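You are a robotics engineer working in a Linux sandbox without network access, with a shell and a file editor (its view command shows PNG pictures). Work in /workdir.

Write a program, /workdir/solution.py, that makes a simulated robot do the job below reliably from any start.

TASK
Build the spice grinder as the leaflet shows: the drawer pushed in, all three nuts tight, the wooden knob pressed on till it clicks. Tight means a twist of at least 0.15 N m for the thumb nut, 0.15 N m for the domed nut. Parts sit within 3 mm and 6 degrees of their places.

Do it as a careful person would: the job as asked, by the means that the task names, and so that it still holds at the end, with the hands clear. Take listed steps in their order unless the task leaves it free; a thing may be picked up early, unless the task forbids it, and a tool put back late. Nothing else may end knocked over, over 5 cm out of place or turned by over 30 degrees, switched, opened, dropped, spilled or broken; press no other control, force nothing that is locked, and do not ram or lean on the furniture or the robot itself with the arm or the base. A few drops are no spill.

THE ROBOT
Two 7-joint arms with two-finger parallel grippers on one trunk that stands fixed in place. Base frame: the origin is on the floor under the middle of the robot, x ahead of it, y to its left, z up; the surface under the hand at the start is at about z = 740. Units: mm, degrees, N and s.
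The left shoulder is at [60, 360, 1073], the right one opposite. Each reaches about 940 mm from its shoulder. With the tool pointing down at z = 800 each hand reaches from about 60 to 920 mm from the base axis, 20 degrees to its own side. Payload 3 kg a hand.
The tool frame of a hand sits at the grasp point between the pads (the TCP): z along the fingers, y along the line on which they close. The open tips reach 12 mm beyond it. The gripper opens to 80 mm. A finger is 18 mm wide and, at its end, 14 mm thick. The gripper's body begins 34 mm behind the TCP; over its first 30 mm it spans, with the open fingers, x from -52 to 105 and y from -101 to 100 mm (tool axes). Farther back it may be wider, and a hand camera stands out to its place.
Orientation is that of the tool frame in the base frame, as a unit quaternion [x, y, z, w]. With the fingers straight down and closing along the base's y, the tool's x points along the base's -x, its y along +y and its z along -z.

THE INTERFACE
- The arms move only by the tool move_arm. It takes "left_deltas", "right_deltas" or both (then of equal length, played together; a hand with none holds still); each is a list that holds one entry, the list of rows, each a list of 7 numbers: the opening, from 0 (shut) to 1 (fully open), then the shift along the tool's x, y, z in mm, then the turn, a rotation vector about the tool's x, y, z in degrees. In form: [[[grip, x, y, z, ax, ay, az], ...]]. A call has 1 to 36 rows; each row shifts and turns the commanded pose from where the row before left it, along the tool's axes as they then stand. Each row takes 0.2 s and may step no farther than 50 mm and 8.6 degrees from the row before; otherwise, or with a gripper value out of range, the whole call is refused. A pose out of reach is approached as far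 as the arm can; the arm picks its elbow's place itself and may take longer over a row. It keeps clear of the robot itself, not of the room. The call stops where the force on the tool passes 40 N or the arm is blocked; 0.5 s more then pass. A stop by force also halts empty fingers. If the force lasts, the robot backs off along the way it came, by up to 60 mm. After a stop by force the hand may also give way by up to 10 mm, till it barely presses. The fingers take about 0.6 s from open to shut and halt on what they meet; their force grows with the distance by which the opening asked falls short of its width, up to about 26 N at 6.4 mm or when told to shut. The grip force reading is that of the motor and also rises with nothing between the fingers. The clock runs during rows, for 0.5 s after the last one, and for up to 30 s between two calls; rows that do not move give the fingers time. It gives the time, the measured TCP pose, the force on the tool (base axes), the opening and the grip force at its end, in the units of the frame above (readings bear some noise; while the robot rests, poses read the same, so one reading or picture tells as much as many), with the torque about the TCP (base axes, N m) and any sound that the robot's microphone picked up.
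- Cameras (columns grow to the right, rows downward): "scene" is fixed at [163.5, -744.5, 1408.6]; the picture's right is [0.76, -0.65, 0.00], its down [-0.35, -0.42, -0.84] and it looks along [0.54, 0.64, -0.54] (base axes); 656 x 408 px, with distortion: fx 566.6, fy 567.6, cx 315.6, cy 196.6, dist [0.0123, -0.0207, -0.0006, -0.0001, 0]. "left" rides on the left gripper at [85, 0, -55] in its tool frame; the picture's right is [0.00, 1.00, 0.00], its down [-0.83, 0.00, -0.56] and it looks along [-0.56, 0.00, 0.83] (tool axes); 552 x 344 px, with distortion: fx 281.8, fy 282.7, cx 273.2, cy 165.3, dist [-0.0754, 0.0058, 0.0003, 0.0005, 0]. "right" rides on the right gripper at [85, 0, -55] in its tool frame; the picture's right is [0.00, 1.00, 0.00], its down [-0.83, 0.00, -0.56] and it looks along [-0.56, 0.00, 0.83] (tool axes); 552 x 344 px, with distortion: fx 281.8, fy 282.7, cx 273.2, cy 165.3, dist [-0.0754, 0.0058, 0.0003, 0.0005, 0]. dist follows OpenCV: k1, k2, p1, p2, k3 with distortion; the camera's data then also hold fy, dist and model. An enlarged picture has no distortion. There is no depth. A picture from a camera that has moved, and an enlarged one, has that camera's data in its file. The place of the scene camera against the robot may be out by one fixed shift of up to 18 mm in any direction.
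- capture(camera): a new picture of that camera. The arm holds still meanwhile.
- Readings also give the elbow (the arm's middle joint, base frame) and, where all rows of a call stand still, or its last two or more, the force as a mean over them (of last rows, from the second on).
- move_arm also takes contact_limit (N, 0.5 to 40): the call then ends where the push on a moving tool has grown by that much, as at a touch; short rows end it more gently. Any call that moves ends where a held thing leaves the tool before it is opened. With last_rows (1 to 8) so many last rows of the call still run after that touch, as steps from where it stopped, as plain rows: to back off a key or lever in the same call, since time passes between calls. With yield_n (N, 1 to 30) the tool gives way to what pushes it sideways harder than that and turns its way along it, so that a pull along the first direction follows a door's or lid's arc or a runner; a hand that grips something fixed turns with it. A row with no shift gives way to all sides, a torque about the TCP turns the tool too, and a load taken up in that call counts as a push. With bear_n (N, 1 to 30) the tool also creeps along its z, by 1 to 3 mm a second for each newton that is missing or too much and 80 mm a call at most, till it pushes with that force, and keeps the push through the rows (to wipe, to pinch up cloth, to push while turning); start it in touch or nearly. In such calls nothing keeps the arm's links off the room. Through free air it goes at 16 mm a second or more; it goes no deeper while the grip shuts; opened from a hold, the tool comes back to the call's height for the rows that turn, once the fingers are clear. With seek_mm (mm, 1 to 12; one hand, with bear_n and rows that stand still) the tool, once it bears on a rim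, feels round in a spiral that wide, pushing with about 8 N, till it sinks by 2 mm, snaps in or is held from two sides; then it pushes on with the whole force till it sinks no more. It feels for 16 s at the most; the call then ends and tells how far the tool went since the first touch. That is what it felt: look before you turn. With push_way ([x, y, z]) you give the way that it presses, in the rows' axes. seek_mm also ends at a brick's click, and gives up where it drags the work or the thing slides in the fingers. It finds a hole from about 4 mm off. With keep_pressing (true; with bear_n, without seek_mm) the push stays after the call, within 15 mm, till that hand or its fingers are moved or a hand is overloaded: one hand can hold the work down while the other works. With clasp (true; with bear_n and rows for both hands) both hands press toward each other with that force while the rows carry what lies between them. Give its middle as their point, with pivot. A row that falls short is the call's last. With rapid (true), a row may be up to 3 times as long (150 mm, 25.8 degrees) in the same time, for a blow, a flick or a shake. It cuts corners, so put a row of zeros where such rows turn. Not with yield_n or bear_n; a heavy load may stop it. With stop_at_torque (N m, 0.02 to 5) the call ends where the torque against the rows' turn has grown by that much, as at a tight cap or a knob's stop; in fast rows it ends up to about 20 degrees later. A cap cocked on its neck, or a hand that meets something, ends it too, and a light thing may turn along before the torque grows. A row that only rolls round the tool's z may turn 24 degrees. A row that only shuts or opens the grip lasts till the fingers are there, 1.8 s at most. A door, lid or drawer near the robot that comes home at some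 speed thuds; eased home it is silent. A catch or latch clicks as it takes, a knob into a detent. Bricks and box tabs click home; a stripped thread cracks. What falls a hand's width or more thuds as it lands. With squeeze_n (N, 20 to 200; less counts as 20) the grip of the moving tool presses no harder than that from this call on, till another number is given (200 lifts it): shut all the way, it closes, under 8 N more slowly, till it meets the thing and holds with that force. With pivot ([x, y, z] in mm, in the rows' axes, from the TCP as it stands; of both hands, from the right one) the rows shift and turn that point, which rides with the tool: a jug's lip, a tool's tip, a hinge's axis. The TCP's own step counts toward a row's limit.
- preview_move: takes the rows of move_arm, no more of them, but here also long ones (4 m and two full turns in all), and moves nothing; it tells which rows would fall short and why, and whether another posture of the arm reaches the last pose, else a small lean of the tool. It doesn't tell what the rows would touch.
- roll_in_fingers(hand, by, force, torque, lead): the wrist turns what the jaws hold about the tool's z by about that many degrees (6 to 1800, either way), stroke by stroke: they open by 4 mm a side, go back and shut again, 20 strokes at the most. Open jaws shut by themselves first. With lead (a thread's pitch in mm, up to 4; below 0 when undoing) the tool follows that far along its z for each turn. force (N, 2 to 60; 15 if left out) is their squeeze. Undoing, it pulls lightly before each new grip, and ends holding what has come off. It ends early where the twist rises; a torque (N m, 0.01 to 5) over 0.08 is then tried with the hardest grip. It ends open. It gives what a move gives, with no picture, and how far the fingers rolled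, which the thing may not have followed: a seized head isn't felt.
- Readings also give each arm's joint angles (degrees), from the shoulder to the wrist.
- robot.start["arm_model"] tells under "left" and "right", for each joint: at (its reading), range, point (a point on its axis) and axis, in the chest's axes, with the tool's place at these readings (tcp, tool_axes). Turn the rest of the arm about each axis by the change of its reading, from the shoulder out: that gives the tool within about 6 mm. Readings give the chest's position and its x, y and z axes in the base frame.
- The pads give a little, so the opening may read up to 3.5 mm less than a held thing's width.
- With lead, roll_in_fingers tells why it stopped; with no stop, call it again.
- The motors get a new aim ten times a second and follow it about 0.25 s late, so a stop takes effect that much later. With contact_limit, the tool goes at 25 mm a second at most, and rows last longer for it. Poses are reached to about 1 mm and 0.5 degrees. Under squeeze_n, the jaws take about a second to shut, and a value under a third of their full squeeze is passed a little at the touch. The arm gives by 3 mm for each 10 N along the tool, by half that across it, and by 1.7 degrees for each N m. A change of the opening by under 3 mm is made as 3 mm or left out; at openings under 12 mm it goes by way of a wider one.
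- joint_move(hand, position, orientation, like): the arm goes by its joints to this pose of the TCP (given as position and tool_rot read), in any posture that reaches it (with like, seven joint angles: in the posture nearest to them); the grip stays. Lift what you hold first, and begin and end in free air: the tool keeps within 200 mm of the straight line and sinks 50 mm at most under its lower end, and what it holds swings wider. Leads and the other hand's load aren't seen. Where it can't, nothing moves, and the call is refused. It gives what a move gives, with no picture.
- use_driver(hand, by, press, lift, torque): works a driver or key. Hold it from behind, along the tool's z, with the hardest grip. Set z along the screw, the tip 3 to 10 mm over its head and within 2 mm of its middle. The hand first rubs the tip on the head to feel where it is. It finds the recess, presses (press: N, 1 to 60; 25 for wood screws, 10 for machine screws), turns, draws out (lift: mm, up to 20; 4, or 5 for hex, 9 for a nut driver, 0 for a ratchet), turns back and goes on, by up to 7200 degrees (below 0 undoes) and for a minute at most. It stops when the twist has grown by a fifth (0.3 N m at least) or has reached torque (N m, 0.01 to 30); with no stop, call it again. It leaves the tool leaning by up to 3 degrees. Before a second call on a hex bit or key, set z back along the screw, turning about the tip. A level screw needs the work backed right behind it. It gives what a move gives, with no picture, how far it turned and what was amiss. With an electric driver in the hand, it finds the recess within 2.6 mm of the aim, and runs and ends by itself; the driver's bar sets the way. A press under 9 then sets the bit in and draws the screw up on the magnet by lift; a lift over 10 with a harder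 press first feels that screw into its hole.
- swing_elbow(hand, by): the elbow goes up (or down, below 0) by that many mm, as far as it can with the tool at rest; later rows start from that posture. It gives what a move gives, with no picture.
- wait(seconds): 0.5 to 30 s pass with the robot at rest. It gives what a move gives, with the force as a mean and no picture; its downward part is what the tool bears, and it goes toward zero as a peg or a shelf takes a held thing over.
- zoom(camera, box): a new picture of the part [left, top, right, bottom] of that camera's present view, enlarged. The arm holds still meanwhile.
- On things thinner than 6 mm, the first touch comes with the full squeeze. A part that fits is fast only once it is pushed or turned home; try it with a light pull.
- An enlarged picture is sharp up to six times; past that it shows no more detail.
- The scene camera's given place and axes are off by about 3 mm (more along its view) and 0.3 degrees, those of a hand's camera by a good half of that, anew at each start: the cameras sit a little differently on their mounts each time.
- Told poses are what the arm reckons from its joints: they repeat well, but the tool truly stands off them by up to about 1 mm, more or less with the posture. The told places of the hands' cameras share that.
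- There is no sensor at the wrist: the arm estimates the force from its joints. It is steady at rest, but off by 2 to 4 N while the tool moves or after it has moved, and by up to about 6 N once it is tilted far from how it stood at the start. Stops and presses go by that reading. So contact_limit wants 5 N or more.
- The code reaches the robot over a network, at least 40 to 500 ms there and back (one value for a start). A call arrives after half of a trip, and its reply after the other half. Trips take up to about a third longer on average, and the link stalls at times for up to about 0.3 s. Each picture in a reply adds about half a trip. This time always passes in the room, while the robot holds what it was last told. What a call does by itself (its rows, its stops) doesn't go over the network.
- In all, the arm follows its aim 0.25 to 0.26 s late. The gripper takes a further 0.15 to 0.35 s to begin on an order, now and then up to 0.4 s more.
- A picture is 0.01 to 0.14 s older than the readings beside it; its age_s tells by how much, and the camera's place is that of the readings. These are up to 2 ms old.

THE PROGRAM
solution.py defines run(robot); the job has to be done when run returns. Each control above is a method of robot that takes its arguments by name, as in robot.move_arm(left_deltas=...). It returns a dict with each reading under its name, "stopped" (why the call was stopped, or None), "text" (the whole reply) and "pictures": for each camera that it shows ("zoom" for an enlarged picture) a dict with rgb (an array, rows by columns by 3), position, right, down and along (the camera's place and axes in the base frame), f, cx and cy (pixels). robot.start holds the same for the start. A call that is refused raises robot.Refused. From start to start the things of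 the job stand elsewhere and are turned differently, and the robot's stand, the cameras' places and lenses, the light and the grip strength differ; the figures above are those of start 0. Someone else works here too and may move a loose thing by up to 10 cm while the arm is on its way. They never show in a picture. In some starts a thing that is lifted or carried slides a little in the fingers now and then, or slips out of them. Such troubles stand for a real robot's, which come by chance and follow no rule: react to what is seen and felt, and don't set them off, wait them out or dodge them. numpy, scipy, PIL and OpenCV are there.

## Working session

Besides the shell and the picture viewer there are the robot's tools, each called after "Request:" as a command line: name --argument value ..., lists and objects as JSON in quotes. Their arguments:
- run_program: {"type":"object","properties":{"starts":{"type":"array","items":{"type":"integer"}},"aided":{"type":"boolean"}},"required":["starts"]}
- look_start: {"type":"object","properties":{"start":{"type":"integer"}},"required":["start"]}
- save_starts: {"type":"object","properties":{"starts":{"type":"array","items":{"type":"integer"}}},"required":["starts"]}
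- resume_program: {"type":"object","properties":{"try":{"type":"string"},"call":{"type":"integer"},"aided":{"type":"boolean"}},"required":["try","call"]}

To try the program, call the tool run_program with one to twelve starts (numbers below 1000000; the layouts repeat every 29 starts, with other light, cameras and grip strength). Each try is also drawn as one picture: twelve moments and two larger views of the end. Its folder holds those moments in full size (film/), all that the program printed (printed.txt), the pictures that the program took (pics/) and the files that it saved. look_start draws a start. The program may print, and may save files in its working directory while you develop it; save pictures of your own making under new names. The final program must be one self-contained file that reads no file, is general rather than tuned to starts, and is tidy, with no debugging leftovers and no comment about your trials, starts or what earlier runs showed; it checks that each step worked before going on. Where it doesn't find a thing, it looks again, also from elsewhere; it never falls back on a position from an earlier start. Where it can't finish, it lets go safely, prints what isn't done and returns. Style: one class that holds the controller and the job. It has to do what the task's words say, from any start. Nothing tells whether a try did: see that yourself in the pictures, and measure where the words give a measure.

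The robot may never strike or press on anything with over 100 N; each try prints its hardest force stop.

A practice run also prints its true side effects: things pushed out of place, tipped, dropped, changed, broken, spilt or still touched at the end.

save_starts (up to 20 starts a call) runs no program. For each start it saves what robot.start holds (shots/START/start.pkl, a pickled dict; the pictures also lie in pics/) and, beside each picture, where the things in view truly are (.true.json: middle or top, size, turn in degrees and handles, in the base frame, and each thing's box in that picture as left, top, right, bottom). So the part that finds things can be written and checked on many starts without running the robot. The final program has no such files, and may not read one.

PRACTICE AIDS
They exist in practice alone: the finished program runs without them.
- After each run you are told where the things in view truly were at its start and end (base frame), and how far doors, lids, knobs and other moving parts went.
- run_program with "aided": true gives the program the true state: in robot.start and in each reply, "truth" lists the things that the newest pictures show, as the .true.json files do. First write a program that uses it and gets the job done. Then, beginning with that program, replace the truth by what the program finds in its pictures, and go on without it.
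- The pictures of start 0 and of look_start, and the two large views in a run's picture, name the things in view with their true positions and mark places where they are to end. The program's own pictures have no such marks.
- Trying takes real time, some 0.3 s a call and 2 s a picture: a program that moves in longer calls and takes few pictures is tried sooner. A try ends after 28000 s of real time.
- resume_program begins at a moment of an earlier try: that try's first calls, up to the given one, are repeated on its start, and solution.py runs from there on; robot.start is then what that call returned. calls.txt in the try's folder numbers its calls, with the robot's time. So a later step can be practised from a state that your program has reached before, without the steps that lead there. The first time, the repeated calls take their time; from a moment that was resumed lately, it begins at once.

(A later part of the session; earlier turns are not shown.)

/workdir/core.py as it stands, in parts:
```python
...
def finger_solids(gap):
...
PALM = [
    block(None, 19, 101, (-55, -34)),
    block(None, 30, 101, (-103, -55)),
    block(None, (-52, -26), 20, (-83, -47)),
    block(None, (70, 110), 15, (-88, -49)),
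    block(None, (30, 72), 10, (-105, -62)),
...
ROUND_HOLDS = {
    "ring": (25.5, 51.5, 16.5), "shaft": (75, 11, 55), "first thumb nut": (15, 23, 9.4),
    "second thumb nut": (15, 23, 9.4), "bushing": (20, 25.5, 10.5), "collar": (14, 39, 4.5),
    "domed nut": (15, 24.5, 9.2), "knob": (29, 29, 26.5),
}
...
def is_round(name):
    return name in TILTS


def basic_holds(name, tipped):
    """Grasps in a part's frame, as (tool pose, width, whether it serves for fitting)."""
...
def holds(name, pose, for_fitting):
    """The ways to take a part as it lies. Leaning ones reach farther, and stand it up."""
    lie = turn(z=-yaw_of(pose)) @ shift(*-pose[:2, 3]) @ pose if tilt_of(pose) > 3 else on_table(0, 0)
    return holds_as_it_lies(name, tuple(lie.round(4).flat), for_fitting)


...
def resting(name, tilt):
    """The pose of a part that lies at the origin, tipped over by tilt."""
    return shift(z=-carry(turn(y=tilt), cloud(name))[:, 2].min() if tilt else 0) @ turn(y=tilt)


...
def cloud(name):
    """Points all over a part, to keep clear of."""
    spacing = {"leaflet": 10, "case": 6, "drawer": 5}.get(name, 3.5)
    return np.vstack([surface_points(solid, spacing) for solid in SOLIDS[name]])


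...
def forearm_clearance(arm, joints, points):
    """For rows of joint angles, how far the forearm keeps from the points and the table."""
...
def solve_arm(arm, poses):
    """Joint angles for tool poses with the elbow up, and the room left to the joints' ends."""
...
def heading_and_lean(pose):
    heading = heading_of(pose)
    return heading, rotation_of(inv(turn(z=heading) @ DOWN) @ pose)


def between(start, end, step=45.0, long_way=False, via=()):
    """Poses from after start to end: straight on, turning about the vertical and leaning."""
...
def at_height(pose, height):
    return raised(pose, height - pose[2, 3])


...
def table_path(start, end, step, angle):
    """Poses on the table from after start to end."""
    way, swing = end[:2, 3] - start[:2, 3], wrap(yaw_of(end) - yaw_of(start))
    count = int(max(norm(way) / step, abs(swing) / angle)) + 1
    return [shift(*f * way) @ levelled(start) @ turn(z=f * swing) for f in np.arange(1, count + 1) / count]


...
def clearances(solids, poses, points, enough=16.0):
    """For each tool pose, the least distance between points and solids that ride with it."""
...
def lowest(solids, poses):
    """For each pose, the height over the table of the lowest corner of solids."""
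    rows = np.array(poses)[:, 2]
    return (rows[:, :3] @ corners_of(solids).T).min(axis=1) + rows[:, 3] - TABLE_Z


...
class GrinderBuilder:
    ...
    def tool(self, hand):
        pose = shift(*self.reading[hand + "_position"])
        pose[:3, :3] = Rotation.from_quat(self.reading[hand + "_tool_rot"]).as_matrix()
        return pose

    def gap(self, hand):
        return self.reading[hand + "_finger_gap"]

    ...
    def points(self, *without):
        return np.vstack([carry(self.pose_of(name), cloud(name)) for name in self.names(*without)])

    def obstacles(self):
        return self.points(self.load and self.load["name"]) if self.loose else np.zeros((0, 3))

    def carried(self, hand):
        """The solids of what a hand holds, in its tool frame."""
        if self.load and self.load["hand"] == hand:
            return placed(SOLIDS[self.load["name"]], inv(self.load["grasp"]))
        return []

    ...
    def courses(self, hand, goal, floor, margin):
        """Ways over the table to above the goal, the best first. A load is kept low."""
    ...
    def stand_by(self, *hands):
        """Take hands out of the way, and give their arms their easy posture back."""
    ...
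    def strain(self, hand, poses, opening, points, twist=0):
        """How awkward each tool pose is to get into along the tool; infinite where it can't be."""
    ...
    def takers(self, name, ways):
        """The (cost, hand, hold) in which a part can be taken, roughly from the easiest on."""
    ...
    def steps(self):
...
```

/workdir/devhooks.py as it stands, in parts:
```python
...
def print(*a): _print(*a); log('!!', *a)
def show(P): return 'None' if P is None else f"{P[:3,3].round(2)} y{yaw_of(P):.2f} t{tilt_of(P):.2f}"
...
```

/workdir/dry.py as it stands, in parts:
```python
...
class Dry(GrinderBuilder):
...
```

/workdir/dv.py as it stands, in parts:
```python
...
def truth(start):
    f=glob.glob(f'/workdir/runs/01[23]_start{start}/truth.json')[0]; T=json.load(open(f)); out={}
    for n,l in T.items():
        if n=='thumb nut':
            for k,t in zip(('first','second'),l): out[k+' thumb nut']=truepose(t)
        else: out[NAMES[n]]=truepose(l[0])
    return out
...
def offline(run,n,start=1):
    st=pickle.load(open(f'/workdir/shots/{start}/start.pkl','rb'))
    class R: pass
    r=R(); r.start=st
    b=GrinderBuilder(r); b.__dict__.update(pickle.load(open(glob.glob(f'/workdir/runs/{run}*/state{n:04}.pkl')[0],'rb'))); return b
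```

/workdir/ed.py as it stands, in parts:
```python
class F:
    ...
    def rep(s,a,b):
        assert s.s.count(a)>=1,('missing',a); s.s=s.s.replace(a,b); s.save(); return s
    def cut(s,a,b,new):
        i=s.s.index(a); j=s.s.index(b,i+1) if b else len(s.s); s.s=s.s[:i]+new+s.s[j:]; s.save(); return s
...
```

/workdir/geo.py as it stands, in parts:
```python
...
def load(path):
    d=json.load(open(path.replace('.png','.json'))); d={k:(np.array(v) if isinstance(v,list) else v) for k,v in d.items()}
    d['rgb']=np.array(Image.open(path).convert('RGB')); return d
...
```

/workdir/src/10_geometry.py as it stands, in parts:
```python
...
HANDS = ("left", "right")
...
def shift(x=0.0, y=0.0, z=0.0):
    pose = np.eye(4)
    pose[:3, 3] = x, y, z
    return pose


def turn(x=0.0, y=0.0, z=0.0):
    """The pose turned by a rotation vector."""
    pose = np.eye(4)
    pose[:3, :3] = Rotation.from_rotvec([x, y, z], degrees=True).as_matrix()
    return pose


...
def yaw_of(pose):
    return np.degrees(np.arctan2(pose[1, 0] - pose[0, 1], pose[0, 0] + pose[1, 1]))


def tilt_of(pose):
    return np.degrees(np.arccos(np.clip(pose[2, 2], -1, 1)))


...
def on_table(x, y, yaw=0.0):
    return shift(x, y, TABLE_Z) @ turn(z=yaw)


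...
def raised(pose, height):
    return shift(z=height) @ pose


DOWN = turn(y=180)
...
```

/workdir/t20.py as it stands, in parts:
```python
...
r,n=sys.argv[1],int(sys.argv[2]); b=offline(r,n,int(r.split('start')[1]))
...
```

```bash
cd /workdir && cat dry.py devhooks.py build.py ed.py dv.py e1.py t20.py; cat sm.sh lg.sh
```

```text
# dry run of the planning on true layouts, with a perfect kinematic robot
from dv import *
import traceback
class R:
    class Refused(Exception): pass
class Dry(GrinderBuilder):
    def __init__(s,start,T):
        r=R(); r.start=pickle.load(open(f'/workdir/shots/{start%20}/start.pkl','rb')); super().__init__(r); s.T=T; s.notes=[]; s.want=None; s.calls=0
        s.reading['text']='click'
    clicked=property(lambda s:True,lambda s,v:None)
    def call(s,control,**kw):
        s.calls+=1
        if control=='move_arm':
            for h in HANDS:
                if h+'_deltas' in kw:
                    P=s.tool(h)
                    assert 1<=len(kw[h+'_deltas'][0])<=36
                    for g,*d in kw[h+'_deltas'][0]:
                        assert norm(d[:3])<=50 and (norm(d[3:])<=8.6 or norm(d[3:5])<1e-6 and abs(d[5])<24) and 0<=g<=1,(g,d)
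                        P=P@shift(*d[:3])@turn(*d[3:])
                    s.reading[h+'_position']=P[:3,3]; s.reading[h+'_tool_rot']=Rotation.from_matrix(P[:3,:3]).as_quat()
                    s.reading[h+'_finger_gap']=g*80 or (s.want if s.want and h==s.hand else 15)
            return dict(stopped=None,text='click')
        return {'stopped':None if kw['by']==1800 and 0 else 'twist','fingers rolled':10,'text':''}
    def look(s,*a): return None
    def measure(s,name,*a,**k):
        if name in s.fitted and name=='drawer': return s.loose['case']@SEATS[name][0]
        return s.pose_of(name)
    def check_neighbours(s,*a): pass
    def inspect(s,*a): return True
    def contorted(s,*a): return False
    def turn_wrist(s,*a): pass
    def survey(s): s.loose.update({n:P for n,P in s.T.items()})
    def pick(s,name,hand,way):
        s.want,s.hand=way['width'],hand; h,lean=heading_and_lean(s.loose[name]@way['taken'])
        s.notes.append(f"{name.replace('thumb ','')}:{hand[0]}"+(f"{lean[:2].round().astype(int).tolist()}" if norm(lean)>2 and name!='hopper' else '')); super().pick(name,hand,way)
    def put_down(s,goal): s.notes[-1]+=f">{goal[:2,3].round().astype(int).tolist()}"+(f"@{yaw_of(goal):.0f}" if not is_round(s.load['name']) else f"t{tilt_of(goal):.0f}"*bool(is_tipped(goal))); super().put_down(goal)
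    def slide_case(s,goal): s.notes[-1]+=f">{goal[:2,3].round().astype(int).tolist()}@{yaw_of(goal):.0f}"; super().slide_case(goal)
    def wring(s,*a): return True
    def tighten_domed_nut(s): s.want=None; super().tighten_domed_nut()
def dry(st,T):
    b=Dry(st,T); t=time.time(); res='OK'
    for label,step in b.steps():
        try: step()
        except RuntimeError as e: res=f'FAIL {label}: {e}'; break
    print(st,res,f'{time.time()-t:.0f}s',b.calls,' '.join(n for n in b.notes if '>' in n or VERB),flush=True); return b
VERB=False
if __name__=='__main__':
    for st in map(int,sys.argv[1:]): dry(st,truth(st))
import pickle, time, os, traceback, glob
np.set_printoptions(precision=2, suppress=True, linewidth=200)
LOG = open('log.txt', 'w', buffering=1)
VIEWS = []
def log(*a): LOG.write(" ".join(map(str, a)) + "\n")
_print = print
def print(*a): _print(*a); log('!!', *a)
def show(P): return 'None' if P is None else f"{P[:3,3].round(2)} y{yaw_of(P):.2f} t{tilt_of(P):.2f}"
_fit = fit_pose; LAST = {}
def fit_pose(*a, **k):
    P, q = _fit(*a, **k); (q > LAST.get('q', -1)) and LAST.update(q=q, P=P); return P, q
_share = colour_share
def colour_share(*a):
    c = _share(*a); LAST['c'] = c; return c
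TRUE = {'spice grinder case':'case','grinder drawer':'drawer','grinding ring':'ring','cone shaft':'shaft','copper hopper':'hopper','iron bridge':'bridge','white bushing':'bushing','notched collar':'collar','red crank':'crank','domed nut':'domed nut','wooden knob':'knob','thumb nut':'thumb nut'}
class Dev(GrinderBuilder):
    n = 0; truth = {}; nv = 0; t0 = time.time()
    def call(self, control, **kw):
        r = super().call(control, **kw); self.n += 1
        seen = {}
        if self.trace is not None:
            h = 'left' if 'left_deltas' in kw else 'right'; self.trace.append(f"{r[h+'_finger_gap']}/{r[h+'_wrist_torque'][2]}")
        for t in r.get('truth') or []: seen.setdefault(TRUE.get(t['name']), []).append(t)
        self.truth.update(seen)
        extra = ' | '.join(l[:200] for l in r['text'].split('\n') if not l.startswith(('left_','right_','chest','clock','left joints','right joints','stops so','stopped')))
        if control not in ('capture', 'zoom'):
            hs = [kw['hand']] if 'hand' in kw else [h for h in HANDS if h + '_deltas' in kw]; h = (hs + ["left"])[0]
            opts = {k: v for k, v in kw.items() if not k.endswith('deltas') and k not in ('hand', 'push_way')}
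            if r['stopped'] or extra or opts or VERBOSE:
                log(f"   #{self.n} {r['clock']:.0f}s {h[0]} {opts} p{r[h+'_position']} F{r[h+'_wrist_force']} gap {r[h+'_finger_gap']} {(r['stopped'] or '')[:90]} {extra}")
        return r
    def look(self, hand, around=None):
        v = super().look(hand, around); self.nv += 1; v['n'] = self.n
        pickle.dump(dict({k: x for k, x in v.items() if k != 'rgb'}, png=cv2.imencode('.png', v['rgb'][..., ::-1])[1], poses={n: self.pose_of(n) for n in self.names()}, truth=dict(self.truth), load=self.load, fitted=dict(self.fitted)), open(f'v{self.n:04}.pkl', 'wb'))
        return v
    def measure(self, name, views, *a, **k):
        LAST.clear(); P0 = self.pose_of(name); P = super().measure(name, views, *a, **k)
        if views:
            Q = LAST['P']; T = self.truth.get('thumb nut' if 'thumb' in name else name); s = ''
            if T:
                size = max(x['high'][2] for x in SOLIDS[name][:2] if x['frame'][2,2] > .9) if name not in ('case', 'crank') else 147 if name == 'case' else 25
                c = carry(Q, (44 * (name == 'crank'), 0, size / 2)); t = min(T, key=lambda t: norm(c - t['centre']))
                s = f"true-err {c - t['centre']} yaw {t['yaw']} tilt {t['tilt']}"
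            d = inv(views[0]['tool'])[:3, :3]
            log(f"  see #{views[-1]['n']} {name}: {'OK' if P is not None else 'FAIL'} q{LAST['q']:.2f} c{LAST['c']:.2f} {show(Q)} moved(tool) {d @ (Q - P0)[:3, 3]} {d @ rotation_of(Q @ inv(P0))} {s}")
        return P
    def settle(self, hand, pose):
        n = self.n; super().settle(hand, pose); e = inv(pose) @ self.tool(hand)
        if self.n - n > 4 or VERBOSE: log(f"  settle {self.n - n} calls err {e[:3,3]} {rotation_of(e)}")
    def pick(self, name, hand, way):
        P = self.loose[name] @ way['taken']; h, lean = heading_and_lean(P)
        log(f" pick {name} {hand} at {P[:3,3].round(0)} heading {h:.0f} lean {lean.round(0)}"); super().pick(name, hand, way); log(f"  gap {self.gap(hand)}")
    def put_down(self, goal): log(f" put down {show(goal)}"); super().put_down(goal)
    def slide_case(self, goal): log(f" slide {show(goal)}"); super().slide_case(goal)
    def survey(self):
        v = super().survey(); log(' survey', {n[:6]: (*P[:2, 3].round().tolist(), round(yaw_of(P))) for n, P in self.loose.items()}); return v
    def sighted(self, hand, name):
        ok = super().sighted(hand, name); log(f"  sighted {name} {ok} {show(self.fitted[name])}"); return ok
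    def wring(self, hand):
        self.trace = []; ok = super().wring(hand); log('  wring', ok, *self.trace); self.trace = None; return ok
    trace = None
    def recover(self):
        self.mark('RECOVER'); super().recover(); self.mark('RECOVERED')
    def attempt(self, label, step):
        self.mark(label); return super().attempt(label, step)
    STATE = ('opening', 'camera_fix', 'table_colour', 'loose', 'fitted', 'load', 'arms', 'n', 'lens', 'reading', 'clicked')
    def mark(self, label):
        log(f"== {label} (call {self.n}, {self.reading['clock']:.0f} s, real {time.time() - self.t0:.0f})")
        pickle.dump({k: getattr(self, k, None) for k in self.STATE} | dict(reading={k: v for k, v in self.reading.items() if k not in ('pictures', 'truth')}), open(f'state{self.n:04}.pkl', 'wb'))
    def devrun(self, first=None, last=None, retry=True):
        go = first is None
        for label, step in self.steps():
            go = go or label == first
            if go:
                try:
                    if retry:
                        if not self.attempt(label, step): return
                    else: self.mark(label); step()
                except Exception: log(traceback.format_exc()[-900:]); print('FAILED', label); return
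                if label == last: break
        if last is None: self.clear_hands(); self.stand_by(*HANDS)
        self.mark('end')
VERBOSE = False
def resumed(robot, tr, n):
    b = Dev(robot); b.__dict__.update(pickle.load(open(f'/workdir/runs/{tr}/state{n:04}.pkl', 'rb')), reading=dict(b.reading)); return b
def run(robot):
    Dev(robot).devrun()
import glob,sys
def text(dev=False):
    s='\n'.join(open(f).read().rstrip('\n')+'\n' for f in sorted(glob.glob('/workdir/src/*.py')))
    return s
if __name__=='__main__':
    s=text()
    open('/workdir/core.py','w').write(s)
    extra=''.join('\n\n'+open(f).read() for f in sys.argv[1:] if f!='core')
    if sys.argv[1:]!=['core']: open('/workdir/solution.py','w').write(s+extra)
class F:
    def __init__(s,name): import glob; s.p=glob.glob(f'/workdir/src/{name}*')[0] if name[0].isdigit() else name; s.s=open(s.p).read()
    def rep(s,a,b):
        assert s.s.count(a)>=1,('missing',a); s.s=s.s.replace(a,b); s.save(); return s
    def cut(s,a,b,new):
        i=s.s.index(a); j=s.s.index(b,i+1) if b else len(s.s); s.s=s.s[:i]+new+s.s[j:]; s.save(); return s
    def save(s): open(s.p,'w').write(s.s)
import json,glob,os,sys,time,pickle
sys.path.insert(0,'/workdir')
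import build
_t=build.text()
if open('/workdir/core.py').read()!=_t: open('/workdir/core.py','w').write(_t)
from core import *
from PIL import Image
np.set_printoptions(precision=2,suppress=True,linewidth=160)
def loadview(path,gap=80):
    d=json.load(open(path[:-4]+'.json'))
    cam=np.eye(4); M=np.array([d['right'],d['down'],d['along']]).T; u,_,vt=np.linalg.svd(M); cam[:3,:3]=u@vt; cam[:3,3]=d['position']
    v=dict(rgb=np.array(Image.open(path).convert('RGB')),camera=cam,fx=d['f'],fy=d.get('fy',d['f']),cx=d['cx'],cy=d['cy'],dist=d.get('dist',[0]*5),path=path)
    v['tool']=cam@inv(MOUNT); v['hands']=placed(finger_solids(gap),v['tool'])
    return v
MOUNT=np.eye(4); MOUNT[:3,:3]=np.array([[0,1,0],[-0.827,0,-0.5623],[-0.5623,0,0.827]]).T; MOUNT[:3,3]=85,0,-55
NAMES={'spice grinder case':'case','grinder drawer':'drawer','grinding ring':'ring','cone shaft':'shaft','copper hopper':'hopper','iron bridge':'bridge','white bushing':'bushing','notched collar':'collar','red crank':'crank','domed nut':'domed nut','wooden knob':'knob','grinder parts rest':'rest','leaflet':'leaflet'}
def truepose(t):
    tl=t['tilt']; c=t['centre']
    if t['name']=='red crank' and tl: R=turn(z=t['yaw'])@turn(y=tl)
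    elif t['name']=='wooden knob' and tl>45: R=turn(z=t['yaw']-180)@turn(y=tl)
    else: R=turn(z=t['yaw'])
    P=shift(*c)@R@shift(z=-t['size'][2]/2)
    if tl==0 and t['foot_top_z'][0] in (740,750): P[2,3]=t['foot_top_z'][0]
    return P@shift(-44) if t['name']=='red crank' else P
def truth(start):
    f=glob.glob(f'/workdir/runs/01[23]_start{start}/truth.json')[0]; T=json.load(open(f)); out={}
    for n,l in T.items():
        if n=='thumb nut':
            for k,t in zip(('first','second'),l): out[k+' thumb nut']=truepose(t)
        else: out[NAMES[n]]=truepose(l[0])
    return out
def survey(start):
    d=glob.glob(f'/workdir/runs/01[23]_start{start}')[0]
    return [loadview(f) for f in sorted(glob.glob(d+'/pics/*.png')) if '/000_' not in f]
def draw(view,solids,others=(),scale=2,img=None,col=(255,0,255)):
    if img is None: img=cv2.resize(view['rgb'],None,fx=scale,fy=scale,interpolation=cv2.INTER_CUBIC)
    p,t,w=visible_edges(solids,view,list(others))
    for (u,v),k in zip(project(view,p)[0],w):
        cv2.circle(img,(int(round(((u+.5)*scale-.5)*4)),int(round(((v+.5)*scale-.5)*4))),4,col if k==1 else (0,255,255),-1,shift=2)
    return img
def sheet(imgs,out='/workdir/m1.png',cols=3):
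    h=max(i.shape[0] for i in imgs); w=max(i.shape[1] for i in imgs); rows=(len(imgs)+cols-1)//cols
    M=np.zeros((h*rows,w*cols,3),np.uint8)
    for k,i in enumerate(imgs): M[k//cols*h:k//cols*h+i.shape[0],k%cols*w:k%cols*w+i.shape[1]]=i
    Image.fromarray(M).save(out)
def show(P): return f"{P[:3,3].round(2)} yaw {yaw_of(P):.2f} tilt {tilt_of(P):.2f}"
def calibrated(start):
    V=survey(start)
    for h in (0,1):
        P,q=fit_pose(OPEN_PADS,np.eye(4),[dict(v,camera=MOUNT,hands=[]) for v in V[h::2]],[],(3,3,3,.01,.01,.01),9)
        for v in V[h::2]: v['camera']=v['tool']@inv(P)@MOUNT; v['hand']=HANDS[h]
    return V
def ready(start):
    V=calibrated(start)
    for h in (0,1):
        t=table_colour(V[h::2])
        for v in V[h::2]: v['table']=t
    return V
def offline(run,n,start=1):
    st=pickle.load(open(f'/workdir/shots/{start}/start.pkl','rb'))
    class R: pass
    r=R(); r.start=st
    b=GrinderBuilder(r); b.__dict__.update(pickle.load(open(glob.glob(f'/workdir/runs/{run}*/state{n:04}.pkl')[0],'rb'))); return b
def run(robot):
    b=resumed(robot,'032_start14',456)
    b.fitted['domed nut']=SEATS['domed nut'][0]
    b.devrun(first='knob',retry=False)
from dv import *
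r,n=sys.argv[1],int(sys.argv[2]); b=offline(r,n,int(r.split('start')[1]))
T=truth(int(r.split('start')[1]))
print({k:(*(P[:3,3]-T[k][:3,3]).round().astype(int).tolist(),round(wrap(yaw_of(P)-yaw_of(T[k])))) for k,P in b.loose.items() if k in T})
print({k:(*P[:2,3].round().astype(int).tolist(),round(yaw_of(P))) for k,P in b.loose.items()})
t=time.time()
for station,first in itertools.islice(b.stations(),int(sys.argv[3])):
    msg=''
    while len(set(first))==len(first):
        with b.imagined():
            try:
                moves=[m for name in first for m in b.think_move(name,b.places_aside,station)]
                if station is not b.loose['case']: moves+=b.think_slide(station)
            except RuntimeError as e: msg=e; break
            first.append(b.rehearse())
        if first[-1] is None: break
    print(show(station)[:32],first,msg,round(time.time()-t))
    if first and first[-1] is None: break
for d in runs/$1*; do echo -n "$d: "; grep "^==\|^!!" $d/log.txt | grep -v RECOVER | sed 's/== //; s/ (call /@/; s/, [0-9]* s, real [0-9]*)//' | cut -c1-120 | tr '\n' ';'; grep "^==" $d/log.txt | tail -1; done
# usage: lg.sh run 'from label'
sed -n "/== $2/,\$p" runs/$1*/log.txt | grep -v "see #[0-9]* case: OK" | sed 's/moved(tool)/mv/; s/true-err/err/; s/stopped in row/stop row/; s/the force on the tool changed by as much as was asked.*/contact/; s/  */ /g' | cut -c1-${3:-170}
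```

```bash
cd /workdir && python - <<'E'
from ed import F
F('60').rep('''            needed = ndimage.grey_closing(needed, 5 if load else 2 * len(poses) + 1, mode="constant")
''','''            needed = ndimage.grey_closing(needed, 5) if load else np.minimum(
                np.maximum.accumulate(needed), np.maximum.accumulate(needed[::-1])[::-1])
''')
E
export OMP_NUM_THREADS=1; (python dry.py 0 1 2 3 4 5 6 7 8 9 > d1.txt 2>&1 &  python dry.py 10 11 12 13 14 15 16 17 18 19 > d2.txt 2>&1; wait); cat d1.txt d2.txt | cut -c1-330
```

```text
Traceback (most recent call last):
  File "/workdir/dry.py", line 2, in <module>
    from dv import *
  File "/workdir/dv.py", line 8, in <module>
    np.set_printoptions(precision=2,suppress=True,linewidth=160)
    ^^
NameError: name 'np' is not defined
10 OK 14s 259 case:r>[620, 0]@-30 drawer:l[0, 10]>[481, 220]@-75 ring:r[0, -10]>[460, -100] knob:r[0, -20]>[580, -280]
11 OK 15s 279 bushing:l[0, -10]>[460, -60] second nut:l>[480, 240] case:l>[620, 40]@-120 bridge:r[12, 0]>[740, -420]@180 domed nut:r[0, -10]>[520, -100] knob:r[0, -20]>[440, -180]
12 FAIL tighten domed: there is no free path for the right hand 18s 222 drawer:r>[501, -361]@-135 knob:l[0, -20]>[460, -80] case:l>[620, 40]@-135 ring:l[0, -20]>[740, 200] crank:r>[529, -269]@-45
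13 OK 13s 245 case:r>[620, -40]@-165 ring:r[0, 50]>[520, 120] knob:r[0, -20]>[740, -180]
14 OK 9s 247 second nut:l>[480, -40] case:l>[680, 20]@-120 knob:r[0, -20]>[600, -180]
15 OK 24s 280 case:l>[700, 80]@-135 drawer:l[0, 10]>[481, 440]@-75 ring:l[0, -20]>[560, 220] bridge:r[12, -10]>[740, -340]@180 crank:l[0, 10]>[771, 351]@-135 knob:r[0, -20]>[680, -200]
16 OK 39s 260 case:l>[640, 80]@-150 ring:l[0, -10]>[740, 320] crank:r[-5, 40]>[644, -240]@180 knob:r[0, -10]>[602, -140]t80 knob:r[0, -20]>[600, -120]
17 OK 38s 278 collar:r[0, -10]>[460, 40] case:l>[700, 20]@-150 second nut:r>[440, 140] crank:l[-5, 40]>[711, 271]@-135 knob:r>[425, -131]t80 knob:r[0, -20]>[440, -120]
18 OK 12s 251 case:l>[580, 60]@-105 bushing:l[0, 40]>[740, 180] knob:r[0, -20]>[480, -140]
19 OK 13s 237 case:r>[640, 20]@-150 ring:r[0, 30]>[560, -180] knob:r[0, 50]>[580, -280]
```

```bash
cd /workdir && export OMP_NUM_THREADS=1; (python dry.py 0 1 2 3 4  > d1.txt 2>&1 &  python dry.py 5 6 7 8 9 > d2.txt 2>&1; wait); cat d1.txt d2.txt | cut -c1-330
cat > t21.py <<'E'
from dry import *
st=int(sys.argv[1]); b=Dry(st,truth(st))
o=b.route
def route(hand,goal,floor):
    try: return o(hand,goal,floor)
    except RuntimeError:
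        s=b; start,load,points=s.tool(hand),s.carried(hand),s.obstacles(); print('FROM',show(start),heading_and_lean(start),'TO',show(goal),heading_and_lean(goal),floor)
        closing = PALM + finger_solids(s.gap(hand) if load else s.opening[hand])
        for course in s.courses(hand,goal,floor,14)[:4]:
            stops=list(course); stops[0] = at_height(start, max(start[2, 3], stops[0][2, 3])); stops[-1] = at_height(goal, max(goal[2, 3], stops[-1][2, 3]))
            path=[p for a,c in zip([start]+stops,stops+[goal]) if not np.allclose(a,c,atol=.01) for p in between(a,c)]
            j,room=solve_arm(s.arms[hand],path)
            print(np.array([p[2,3] for p in path]).round()); print(room.round()); print(np.abs(np.diff(j,axis=0)).max(axis=1).round()); print(forearm_clearance(s.arms[hand],j,points).round()); print(clearances(closing, between(stops[-1], goal, 15), points))
        raise
b.route=route
for label,step in b.steps(): step()
E
python t21.py 12 2>&1 | tail -42
```

```text
0 OK 15s 265 domed nut:l[0, -10]>[440, -160] case:l>[680, 20]@-150 crank:r[0, 10]>[496, -260]@0 collar:r>[520, -100] knob:r[0, -20]>[440, -40]
1 OK 37s 286 domed nut:l>[440, -100] ring:l>[440, -240] case:l>[580, 20]@-105 bushing:l[0, 40]>[740, 140] knob:r>[445, -151]t80 knob:r[0, -20]>[440, -140]
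2 OK 15s 268 domed nut:r>[500, -100] drawer:l[0, 20]>[461, 301]@-45 knob:r[0, -20]>[440, -98]t80 knob:l[0, -20]>[460, -20]
3 OK 13s 259 case:r>[700, -20]@-150 ring:l[0, 10]>[640, 160] second nut:r[0, -10]>[480, 80] knob:r[0, 50]>[580, -300]
4 OK 9s 238 drawer:l>[481, 359]@-135 case:l[0, -20]>[680, 60]@-90 knob:r[0, 50]>[460, -200]
5 OK 13s 247 drawer:l>[741, 180]@-75 case:l>[560, 100]@-60 bridge:r[0, 10]>[520, -320]@180 knob:r[0, -20]>[600, -220]
6 OK 15s 270 collar:r>[500, -100] case:l>[560, 60]@-120 drawer:l[0, -20]>[441, -300]@-105 domed nut:r[0, -10]>[720, 0] knob:r[0, -20]>[660, -320]
7 OK 26s 304 bushing:l[0, -10]>[540, 0] domed nut:l[0, -10]>[460, 40] case:l>[680, 100]@15 drawer:l>[441, -120]@-105 shaft:l[0, -30]>[740, 280] first nut:r>[540, 220] crank:l[0, -10]>[484, 180]@180 knob:r[0, -20]>[560, -60]
8 FAIL tighten domed: there is no free path for the right hand 14s 219 drawer:l>[721, 440]@-105 case:l>[620, 40]@-105 ring:l[0, -10]>[740, 380] second nut:r[0, -10]>[600, -120] domed nut:r[0, 40]>[740, -100]
9 OK 11s 258 drawer:r>[461, -160]@-75 case:l[12, -10]>[640, 40]@15 domed nut:r[0, -10]>[740, -140] knob:r[0, -20]>[460, -300]
[347. 340. 331. 322. 312. 300. 287. 273. 263. 255. 235. 227. 218. 304. 297. 284. 268. 236. 225. 215. 203.]
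[16.]
[947. 948. 950. 951. 951. 952. 953. 953. 953. 951. 950. 945. 945. 945. 945. 945. 945. 945. 945. 945. 945. 945. 945. 945. 945. 945. 945. 945. 945. 942. 930.
 926. 926. 926. 926. 926. 925. 925. 925. 908. 899. 899. 899. 899.]
[ 58.  50.  42.  35.  27.  19.  12.   5.  -1.  -7. -13. -13.  -8.  -3.   2.   7.  12.  16.  21.  25.  23.  21.  20.  20.  21.  23.  26.  31.  35.  39.  44.
  49.  54.  59.  64.  67.  65.  61.  57.  53.  45.  37.  28.  19.]
[  8.   8.   8.   8.   7.   7.   7.   7.   6.   6. 354.   5.   5.   5.   5.   5.   5.   5.   5.   5.   5.   5.   5.   5.   4.   4.   4.   4.   5.   5.   5.
   5.   5.   5.   5.   6.   6.   7.   8.   8.   8.   8.   9.]
[348. 348. 347. 346. 345. 346. 346. 346. 347. 347. 347. 345. 347. 349. 351. 353. 355. 357. 360. 362. 361. 356. 350. 343. 335. 327. 318. 310. 302. 291. 272.
 262. 255. 249. 243. 238. 234. 231. 228. 212. 203. 203. 203. 203.]
[16.]
[946. 950. 951. 952. 952. 952. 953. 953. 953. 953. 953. 953. 952. 950. 950. 950. 950. 950. 950. 950. 950. 950. 950. 950. 946. 943. 943. 943. 943. 943. 943.
 943. 943. 943. 943. 943. 943. 942. 942. 942. 925. 907. 899. 899.]
[ 58.  50.  42.  34.  26.  19.  11.   5.  -2.  -8. -14. -12.  -7.  -2.   3.   8.  13.  18.  23.  28.  32.  31.  31.  32.  34.  36.  38.  40.  43.  47.  51.
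  55.  59.  63.  68.  66.  62.  58.  55.  51.  45.  37.  28.  19.]
[  8.   8.   8.   8.   8.   7.   7.   7.   6.   6. 354.   5.   5.   5.   5.   5.   5.   5.   5.   5.   5.   5.   5.   4.   4.   4.   4.   4.   4.   4.   4.
   4.   5.   5.   5.   6.   6.   6.   7.   8.   9.   9.   9.]
[348. 349. 348. 347. 346. 346. 346. 347. 348. 349. 351. 353. 354. 355. 357. 360. 362. 364. 366. 368. 365. 360. 354. 347. 335. 324. 317. 309. 301. 293. 285.
 278. 272. 266. 260. 255. 250. 246. 243. 241. 226. 210. 203. 203.]
[16.]
Traceback (most recent call last):
  File "/workdir/t21.py", line 16, in <module>
    for label,step in b.steps(): step()
                                 ~~~~^^
  File "/workdir/dry.py", line 40, in tighten_domed_nut
    def tighten_domed_nut(s): s.want=None; super().tighten_domed_nut()
                                           ~~~~~~~~~~~~~~~~~~~~~~~~~^^
  File "/workdir/core.py", line 1840, in tighten_domed_nut
    self.close_in(*self.reach_for("crank", [fork], 40, [holder]))
                   ~~~~~~~~~~~~~~^^^^^^^^^^^^^^^^^^^^^^^^^^^^^^^
  File "/workdir/core.py", line 1730, in reach_for
    self.travel(hand, frame @ poses[best] @ shift(z=-back), floor=0)
    ~~~~~~~~~~~^^^^^^^^^^^^^^^^^^^^^^^^^^^^^^^^^^^^^^^^^^^^^^^^^^^^^
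  File "/workdir/core.py", line 1037, in travel
    if not self.follow(hand, self.route(hand, goal, floor)):
                             ~~~~~~~~~~^^^^^^^^^^^^^^^^^^^
  File "/workdir/t21.py", line 5, in route
    try: return o(hand,goal,floor)
                ~^^^^^^^^^^^^^^^^^
  File "/workdir/core.py", line 1034, in route
    raise RuntimeError(f"there is no free path for the {hand} hand")
RuntimeError: there is no free path for the right hand
```

```bash
cd /workdir && export OMP_NUM_THREADS=1; python t21.py 12 2>&1 | head -22 | cut -c1-200
```

```text
FROM [620.  40. 958.] yaw 0.00 tilt 180.00 (np.float64(-14.999999999999961), array([-0., -0.,  0.])) TO [574.35 -85.42 898.65] yaw 70.00 tilt 105.00 (np.float64(70.00000000000001), array([  0., -75., 
[951. 952. 953. 953. 953. 953. 953. 952. 949. 946. 942. 921. 921. 916. 916. 915. 914. 899. 899. 899. 899.]
[61. 65. 69. 65. 61. 58. 53. 47. 41. 34. 22. 13.  8. -1. -1. -1.  2.  5. 10. 14. 19.]
[  4.   5.   5.   6.   6.   6.   6.   8.  10.  74.  15.  11. 142.   7.   7.   7.   8.   7.   7.   6.]
[349. 343. 334. 325. 315. 305. 293. 280. 266. 252. 236. 205. 191. 278. 272. 266. 257. 235. 224. 214. 203.]
[16.]
[949. 950. 950. 950. 950. 949. 947. 944. 944. 944. 944. 944. 944. 944. 944. 936. 926. 899. 899. 899. 899.]
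[61. 66. 68. 63. 59. 55. 52. 46. 40. 35. 20. 14.  8. -1. -1. -1.  1.  3.  9. 14. 19.]
[  5.   5.   5.   6.   6.   6.   8.  10.  14.  96.  20.  15. 147.   7.   8.   8.   9.   7.   7.   6.]
[347. 340. 331. 322. 312. 300. 287. 273. 263. 255. 235. 227. 218. 304. 297. 284. 268. 236. 225. 215. 203.]
[16.]
[947. 948. 950. 951. 951. 952. 953. 953. 953. 951. 950. 945. 945. 945. 945. 945. 945. 945. 945. 945. 945. 945. 945. 945. 945. 945. 945. 945. 945. 942. 930.
 926. 926. 926. 926. 926. 925. 925. 925. 908. 899. 899. 899. 899.]
[ 58.  50.  42.  35.  27.  19.  12.   5.  -1.  -7. -13. -13.  -8.  -3.   2.   7.  12.  16.  21.  25.  23.  21.  20.  20.  21.  23.  26.  31.  35.  39.  44.
  49.  54.  59.  64.  67.  65.  61.  57.  53.  45.  37.  28.  19.]
[  8.   8.   8.   8.   7.   7.   7.   7.   6.   6. 354.   5.   5.   5.   5.   5.   5.   5.   5.   5.   5.   5.   5.   5.   4.   4.   4.   4.   5.   5.   5.
   5.   5.   5.   5.   6.   6.   7.   8.   8.   8.   8.   9.]
[348. 348. 347. 346. 345. 346. 346. 346. 347. 347. 347. 345. 347. 349. 351. 353. 355. 357. 360. 362. 361. 356. 350. 343. 335. 327. 318. 310. 302. 291. 272.
 262. 255. 249. 243. 238. 234. 231. 228. 212. 203. 203. 203. 203.]
[16.]
[946. 950. 951. 952. 952. 952. 953. 953. 953. 953. 953. 953. 952. 950. 950. 950. 950. 950. 950. 950. 950. 950. 950. 950. 946. 943. 943. 943. 943. 943. 943.
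 943. 943. 943. 943. 943. 943. 942. 942. 942. 925. 907. 899. 899.]
```

```bash
cd /workdir && export OMP_NUM_THREADS=1; python - <<'E'
from ed import F
F('70').rep('''        self.stand_by(turner)
        fork =''','''        self.stand_by(*HANDS)
        fork =''')
E
cat > t22.py <<'E'
from dry import *
for st in range(20):
    T=truth(st); print(st,*[f"{n[:6]}({T[n][0,3]:.0f},{T[n][1,3]:.0f},{yaw_of(T[n]):.0f})" for n in ('case','drawer','leaflet','rest','crank')], 'maxx',max((round(P[0,3]),n) for n,P in T.items() if n!='leaflet'), 'y',round(min(P[1,3] for P in T.values())),round(max(P[1,3] for P in T.values())), 'minx',round(min(P[0,3] for P in T.values())))
E
python t22.py; python t20.py 034_start9 13 6
```

```text
0 case(726,45,67) drawer(537,155,-121) leafle(969,-317,-98) rest(730,-217,-84) crank(529,-139,7) maxx (811, 'bushing') y -366 315 minx 401
1 case(707,21,-96) drawer(674,173,-89) leafle(909,-348,-90) rest(702,-160,-102) crank(584,-327,74) maxx (835, 'bushing') y -362 292 minx 474
2 case(669,47,-88) drawer(835,28,-154) leafle(949,-279,-90) rest(730,-152,-98) crank(428,-140,118) maxx (835, 'drawer') y -279 406 minx 428
3 case(743,-95,-15) drawer(527,96,97) leafle(968,-311,-89) rest(718,-307,-94) crank(524,5,-170) maxx (817, 'ring') y -355 254 minx 490
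4 case(828,62,-23) drawer(602,101,-106) leafle(917,-376,-95) rest(707,-275,-110) crank(649,-496,129) maxx (828, 'case') y -496 252 minx 445
5 case(454,95,7) drawer(708,167,-71) leafle(944,-284,-75) rest(712,-140,-81) crank(504,-45,-158) maxx (847, 'shaft') y -284 435 minx 454
6 case(526,133,178) drawer(889,80,-104) leafle(955,-241,-86) rest(748,-209,-102) crank(549,-199,55) maxx (889, 'drawer') y -420 352 minx 526
7 case(783,105,9) drawer(655,288,-91) leafle(1027,-82,-88) rest(793,-125,-98) crank(539,97,153) maxx (897, 'shaft') y -293 500 minx 495
8 case(755,59,-1) drawer(560,97,123) leafle(960,-362,-91) rest(745,-227,-107) crank(439,-153,-99) maxx (893, 'domed nut') y -362 346 minx 439
9 case(888,46,59) drawer(694,4,-4) leafle(993,-287,-89) rest(721,-261,-83) crank(732,-153,35) maxx (888, 'case') y -391 270 minx 452
10 case(661,-20,76) drawer(512,222,19) leafle(968,-250,-95) rest(708,-300,-90) crank(504,-239,0) maxx (819, 'domed nut') y -300 301 minx 504
11 case(805,92,-116) drawer(627,282,-124) leafle(1010,-261,-83) rest(818,-195,-86) crank(711,-173,113) maxx (846, 'bridge') y -293 440 minx 397
12 case(531,252,107) drawer(529,40,83) leafle(954,-195,-91) rest(719,-205,-95) crank(647,-224,-85) maxx (884, 'ring') y -224 425 minx 457
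13 case(616,-75,169) drawer(516,100,90) leafle(946,-395,-89) rest(637,-282,-70) crank(672,-506,77) maxx (877, 'ring') y -506 281 minx 436
14 case(752,54,100) drawer(468,102,90) leafle(983,-165,-88) rest(778,-155,-107) crank(562,-144,5) maxx (817, 'ring') y -318 339 minx 468
15 case(739,100,91) drawer(546,163,72) leafle(1001,-156,-91) rest(814,-104,-89) crank(863,99,101) maxx (893, 'ring') y -225 346 minx 501
16 case(694,52,56) drawer(604,292,66) leafle(1026,-300,-95) rest(780,-180,-90) crank(859,-74,96) maxx (859, 'crank') y -300 429 minx 483
17 case(742,48,-90) drawer(550,204,113) leafle(992,-316,-93) rest(759,-147,-106) crank(854,109,-53) maxx (854, 'crank') y -332 405 minx 444
18 case(491,107,-122) drawer(742,33,-172) leafle(980,-278,-92) rest(715,-159,-90) crank(633,-366,81) maxx (857, 'bushing') y -366 321 minx 476
19 case(681,12,-101) drawer(474,248,-146) leafle(947,-399,-82) rest(708,-209,-88) crank(708,-340,-105) maxx (880, 'ring') y -444 248 minx 447
{'leaflet': (0, -1, 1, 0), 'case': (0, -1, -1, 0), 'drawer': (0, 0, -1, 1), 'hopper': (0, -1, -2, -42), 'bridge': (0, -1, 0, -179), 'rest': (0, -1, 0, -180), 'crank': (-1, -1, -1, 0), 'ring': (-1, -2, -1, 169), 'knob': (0, -1, 0, 0), 'collar': (0, -1, -1, 76), 'bushing': (-1, -1, 1, -31), 'first thumb nut': (0, -1, 0, -119), 'second thumb nut': (-1, -2, -1, -163), 'domed nut': (-2, -2, 0, 9), 'shaft': (-1, -1, 0, 72)}
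{'leaflet': (993, -288, -89), 'case': (888, 45, 59), 'drawer': (694, 4, -3), 'hopper': (511, 256, 0), 'bridge': (749, -259, 98), 'rest': (721, -262, 97), 'crank': (731, -154, 35), 'ring': (451, -8, 0), 'knob': (456, -311, 10), 'collar': (672, -138, 0), 'bushing': (815, -287, 0), 'first thumb nut': (652, -392, 0), 'second thumb nut': (609, -114, 0), 'domed nut': (848, -203, 0), 'shaft': (737, 269, 0)}
[640.  20. 740.] yaw 15.00 tilt  ['drawer'] the case cannot be brought there 3
[620.  40. 740.] yaw -45.00 tilt ['drawer'] the case cannot be brought there 3
[640.  60. 740.] yaw 15.00 tilt  ['drawer'] the case cannot be brought there 3
[660.  20. 740.] yaw -120.00 til ['drawer'] the case cannot be brought there 3
[680.  60. 740.] yaw 0.00 tilt 0 ['drawer'] the case cannot be brought there 3
[620.  60. 740.] yaw -105.00 til ['drawer'] the case cannot be brought there 4
```

```bash
cd /workdir && export OMP_NUM_THREADS=1; cat > t23.py <<'E'
from dv import *
b=offline('034_start9',13,9)
W=holds('case',b.loose['case'],False); print(len(W),sorted({round(w['cost']) for w in W}))
keep={k:b.loose[k] for k in ('leaflet','case')}
def count(P):
    b.loose['case']=P; pts=b.points('case')
    return sum(np.isfinite(b.strain(h,[P@w['taken'] for w in W],W[0]['opening'],pts)).sum() for h in HANDS)
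P0=b.loose['case']; b.loose.pop('drawer'); print(count(P0))
for lv,t in b.takers('case',W):
    for c,h,w in t: print(lv,round(c,1),h,heading_and_lean(P0@w['taken']), b.strain(h,[p@w['taken'] for p in [P0,*table_path(P0,on_table(640,20,15),25,8)]],w['opening'],b.points('case')).round())
b.loose=keep
for x in (860,880,900):
  for y in (-50,0,50,100,200): print(x,y,[int(count(on_table(x,y,a))) for a in range(0,180,15)])
E
python t23.py
```

```text
44 [0, 2, 4, 6, 8, 12, 14]
0
860 -50 [3, 4, 2, 3, 3, 4, 9, 10, 10, 10, 8, 6]
860 0 [0, 0, 2, 2, 6, 5, 3, 5, 6, 2, 2, 0]
860 50 [4, 6, 8, 10, 10, 12, 9, 4, 3, 3, 2, 2]
860 100 [10, 10, 12, 14, 18, 18, 13, 8, 6, 6, 10, 4]
860 200 [14, 16, 18, 18, 20, 22, 21, 13, 9, 10, 15, 16]
880 -50 [0, 0, 0, 0, 1, 1, 2, 6, 4, 2, 2, 1]
880 0 [0, 0, 0, 0, 0, 0, 0, 0, 0, 0, 0, 0]
880 50 [0, 0, 2, 2, 4, 6, 2, 1, 1, 0, 0, 0]
880 100 [2, 6, 6, 8, 10, 12, 7, 5, 3, 3, 2, 4]
880 200 [10, 10, 12, 16, 18, 20, 17, 12, 7, 7, 9, 10]
900 -50 [0, 0, 0, 0, 0, 0, 0, 0, 0, 0, 0, 0]
900 0 [0, 0, 0, 0, 0, 0, 0, 0, 0, 0, 0, 0]
900 50 [0, 0, 0, 0, 0, 0, 0, 0, 0, 0, 0, 0]
900 100 [0, 0, 2, 2, 4, 6, 2, 1, 0, 0, 0, 0]
900 200 [2, 6, 6, 8, 12, 12, 10, 8, 5, 4, 4, 4]
```

```bash
cd /workdir && export OMP_NUM_THREADS=1; grep -h -A3 "pick case" runs/034_start*/log.txt | grep "pick case\|gap" | cut -c1-150 | head -24; python - <<'E'
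from ed import F
F('25').cut('''    rolls = (0,) if for_fitting or is_round(name)''','''def resting(''','''    limit = 0 if for_fitting or is_round(name) else 24 if name == "case" else 12
    sink, widening = (0.4, 0.17) if name == "case" else (-0.25, 0.0)
    banded = tipped and name in ROUND_HOLDS
    if banded:
        pitches = () if for_fitting else range(-180, 180, 10)
    found = []
    for (basic, width, fits), pitch, roll in itertools.product(
            basic_holds(name, tipped), pitches, range(-limit, limit + 1, 6)):
        grasp, width = basic @ turn(y=pitch) @ shift(z=-4 * banded), width + widening * abs(roll)
        opening, (_, slant, descent, _) = min(80, width + (9 if name == "case" else 17)), (pose @ grasp)[2]
        if for_fitting and (tipped or not fits) or tipped and descent > -0.6 or banded and abs(slant) > 0.13:
            continue
        upright, leaning = lowest(tips, [pose @ basic, pose @ grasp])
        grasp = inv(pose) @ raised(pose @ grasp, max(0, (1.8 if tipped else upright) - leaning))
        taken = raised(grasp, -sink * abs(roll)) @ turn(x=roll)
        if min(clearances(PALM, [taken], cloud(name)) - 3,
               clearances(finger_solids(opening), [taken], cloud(name))) > 0:
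            lean = tilt_of(pose @ grasp @ DOWN) if banded else abs(pitch)
            found.append(dict(grasp=grasp, taken=taken, width=width, opening=opening,
                              cost=lean / 5 + abs(roll) + 4 * (not fits)))
    return found


''')
E
python t23.py
```

```text
 pick case left at [688.  61. 823.] heading -114 lean [-0. -0. -0.]
   #76 177s l {'contact_limit': 10} p[688.5, 61.5, 821.6] F[1.8, 0.1, 3.5] gap 51.7  
  gap 42.9
 pick case left at [667.  25. 823.] heading -96 lean [-0. -0.  0.]
   #77 134s l {'contact_limit': 10} p[666.9, 25.1, 822.6] F[-0.1, 0.0, -0.5] gap 51.8  
  gap 42.9
 pick case right at [ 734. -136.  823.] heading 165 lean [-0.  0. -0.]
   #20 57s r {'contact_limit': 10} p[732.5, -134.6, 823.5] F[-0.9, 0.3, 0.0] gap 52.1  
  gap 43.0
 pick case right at [680. -54. 822.] heading 94 lean [0. 0. 0.]
   #47 111s r {'contact_limit': 10} p[678.8, -52.3, 822.4] F[-1.2, -0.6, 3.0] gap 51.8  
  gap 43.0
 pick case right at [674.   9. 823.] heading 42 lean [ 0. -0.  0.]
   #61 144s r {'contact_limit': 10} p[675.0, 8.9, 823.4] F[-0.6, 0.7, 0.0] gap 51.4  
  gap 43.0
 pick case left at [811.  24. 826.] heading -24 lean [ -0. -20.   0.]
   #40 79s l {'contact_limit': 10} p[812.8, 25.1, 825.2] F[-0.8, -0.3, 1.4] gap 51.7  
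  gap 44.4
 pick case left at [460.  54. 823.] heading 7 lean [ 0. -0.  0.]
   #34 73s l {'contact_limit': 10} p[461.1, 54.7, 822.7] F[-0.3, 3.1, 3.8] gap 51.7  
  gap 42.9
 pick case left at [524.  91. 823.] heading -2 lean [ 0. -0. -0.]
   #40 92s l {'contact_limit': 10} p[525.2, 91.7, 822.7] F[0.8, -1.0, -1.8] gap 51.9  
  gap 42.9
68 [0, 2, 4, 6, 8, 12, 14, 18, 20, 24, 26]
12
16.0 21.1 left (np.float64(59.33205893755043), array([18.05, -0.01,  0.  ])) [4. 1. 1. 1. 0. 0. 0. 0. 0. 0. 0.]
16.0 21.8 left (np.float64(-120.66794106244959), array([-18.05,   0.01,  -0.  ])) [5. 1. 1. 1. 2. 2. 2. 2. 2. 2. 2.]
20.0 22.1 left (np.float64(57.74847902079884), array([ 17.86, -10.18,  -0.  ])) [3. 1. 1. 0. 0. 0. 0. 0. 0. 0. 0.]
20.0 22.8 left (np.float64(-122.25152097920117), array([-17.86,  10.18,  -0.  ])) [4. 1. 1. 2. 2. 2. 2. 2. 2. 2. 2.]
20.0 24.8 left (np.float64(60.91560950686424), array([17.86, 10.15, -0.  ])) [6. 1. 1. 1. 0. 0. 0. 0. 0. 0. 0.]
20.0 25.5 left (np.float64(-119.08439049313577), array([-17.86, -10.15,   0.  ])) [7. 2. 1. 1. 2. 2. 2. 2. 2. 2. 2.]
24.0 24.1 left (np.float64(59.33138444077065), array([24.05, -0.01, -0.  ])) [1. 1. 1. 1. 0. 0. 0. 0. 0. 0. 0.]
24.0 24.8 left (np.float64(-120.66861555922937), array([-24.05,   0.01,  -0.  ])) [2. 1. 1. 1. 2. 2. 2. 2. 2. 2. 2.]
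24.0 25.5 left (np.float64(57.20475598630561), array([ 23.8 , -10.31,   0.  ])) [1. 1. 1. 0. 0. 0. 0. 0. 0. 0. 0.]
24.0 26.2 left (np.float64(-122.79524401369441), array([-23.8 ,  10.31,  -0.  ])) [1. 1. 1. 2. 2. 2. 2. 2. 2. 2. 2.]
24.0 27.3 left (np.float64(61.45797429831492), array([23.8 , 10.28,  0.  ])) [2. 1. 1. 1. 0. 0. 0. 0. 0. 0. 0.]
24.0 27.9 left (np.float64(-118.54202570168509), array([-23.8 , -10.28,   0.  ])) [3. 1. 1. 1. 2. 2. 2. 2. 2. 2. 2.]
860 -50 [7, 4, 4, 13, 17, 16, 18, 22, 22, 22, 18, 12]
860 0 [0, 4, 10, 14, 22, 19, 13, 18, 22, 14, 10, 4]
860 50 [8, 12, 18, 22, 22, 24, 19, 17, 19, 13, 4, 2]
860 100 [14, 18, 24, 26, 30, 29, 21, 14, 16, 14, 14, 4]
860 200 [18, 24, 30, 30, 32, 34, 30, 19, 18, 22, 23, 22]
880 -50 [0, 0, 0, 0, 5, 5, 9, 17, 16, 12, 8, 5]
880 0 [0, 0, 2, 6, 10, 10, 6, 10, 10, 6, 4, 0]
880 50 [0, 4, 8, 12, 16, 17, 9, 5, 5, 0, 0, 0]
880 100 [2, 10, 16, 20, 22, 24, 15, 11, 9, 7, 2, 4]
880 200 [14, 18, 24, 28, 30, 32, 26, 18, 15, 15, 13, 10]
900 -50 [0, 0, 0, 0, 0, 2, 4, 10, 10, 6, 2, 0]
900 0 [0, 0, 0, 0, 2, 2, 0, 2, 2, 2, 0, 0]
900 50 [0, 0, 2, 6, 10, 10, 4, 2, 0, 0, 0, 0]
900 100 [0, 2, 8, 12, 16, 18, 10, 5, 3, 0, 0, 0]
900 200 [2, 10, 14, 20, 24, 24, 20, 14, 10, 10, 8, 4]
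```

```bash
cd /workdir && ls runs/034_start1 | grep -v "^v0\|^state" ; python -c "
import json;T=json.load(open('runs/034_start1/truth.json'));print(str(T)[:1500])"; cat runs/034_start1/printed.txt | tail -5; ls runs | tail -15
```

```text
calls.txt
film
film.png
log.txt
pics
printed.txt
solution.py
drawer: the drawer is not where it was
tighten domed: the domed nut is not tight
030_start5
030_start9
031_start14
032_start14
033_start14
034_start0
034_start1
034_start2
034_start3
034_start4
034_start5
034_start6
034_start7
034_start8
034_start9Traceback (most recent call last):
  File "<string>", line 2, in <module>
    import json;T=json.load(open('runs/034_start1/truth.json'));print(str(T)[:1500])
                            ~~~~^^^^^^^^^^^^^^^^^^^^^^^^^^^^^^
FileNotFoundError: [Errno 2] No such file or directory: 'runs/034_start1/truth.json'
```

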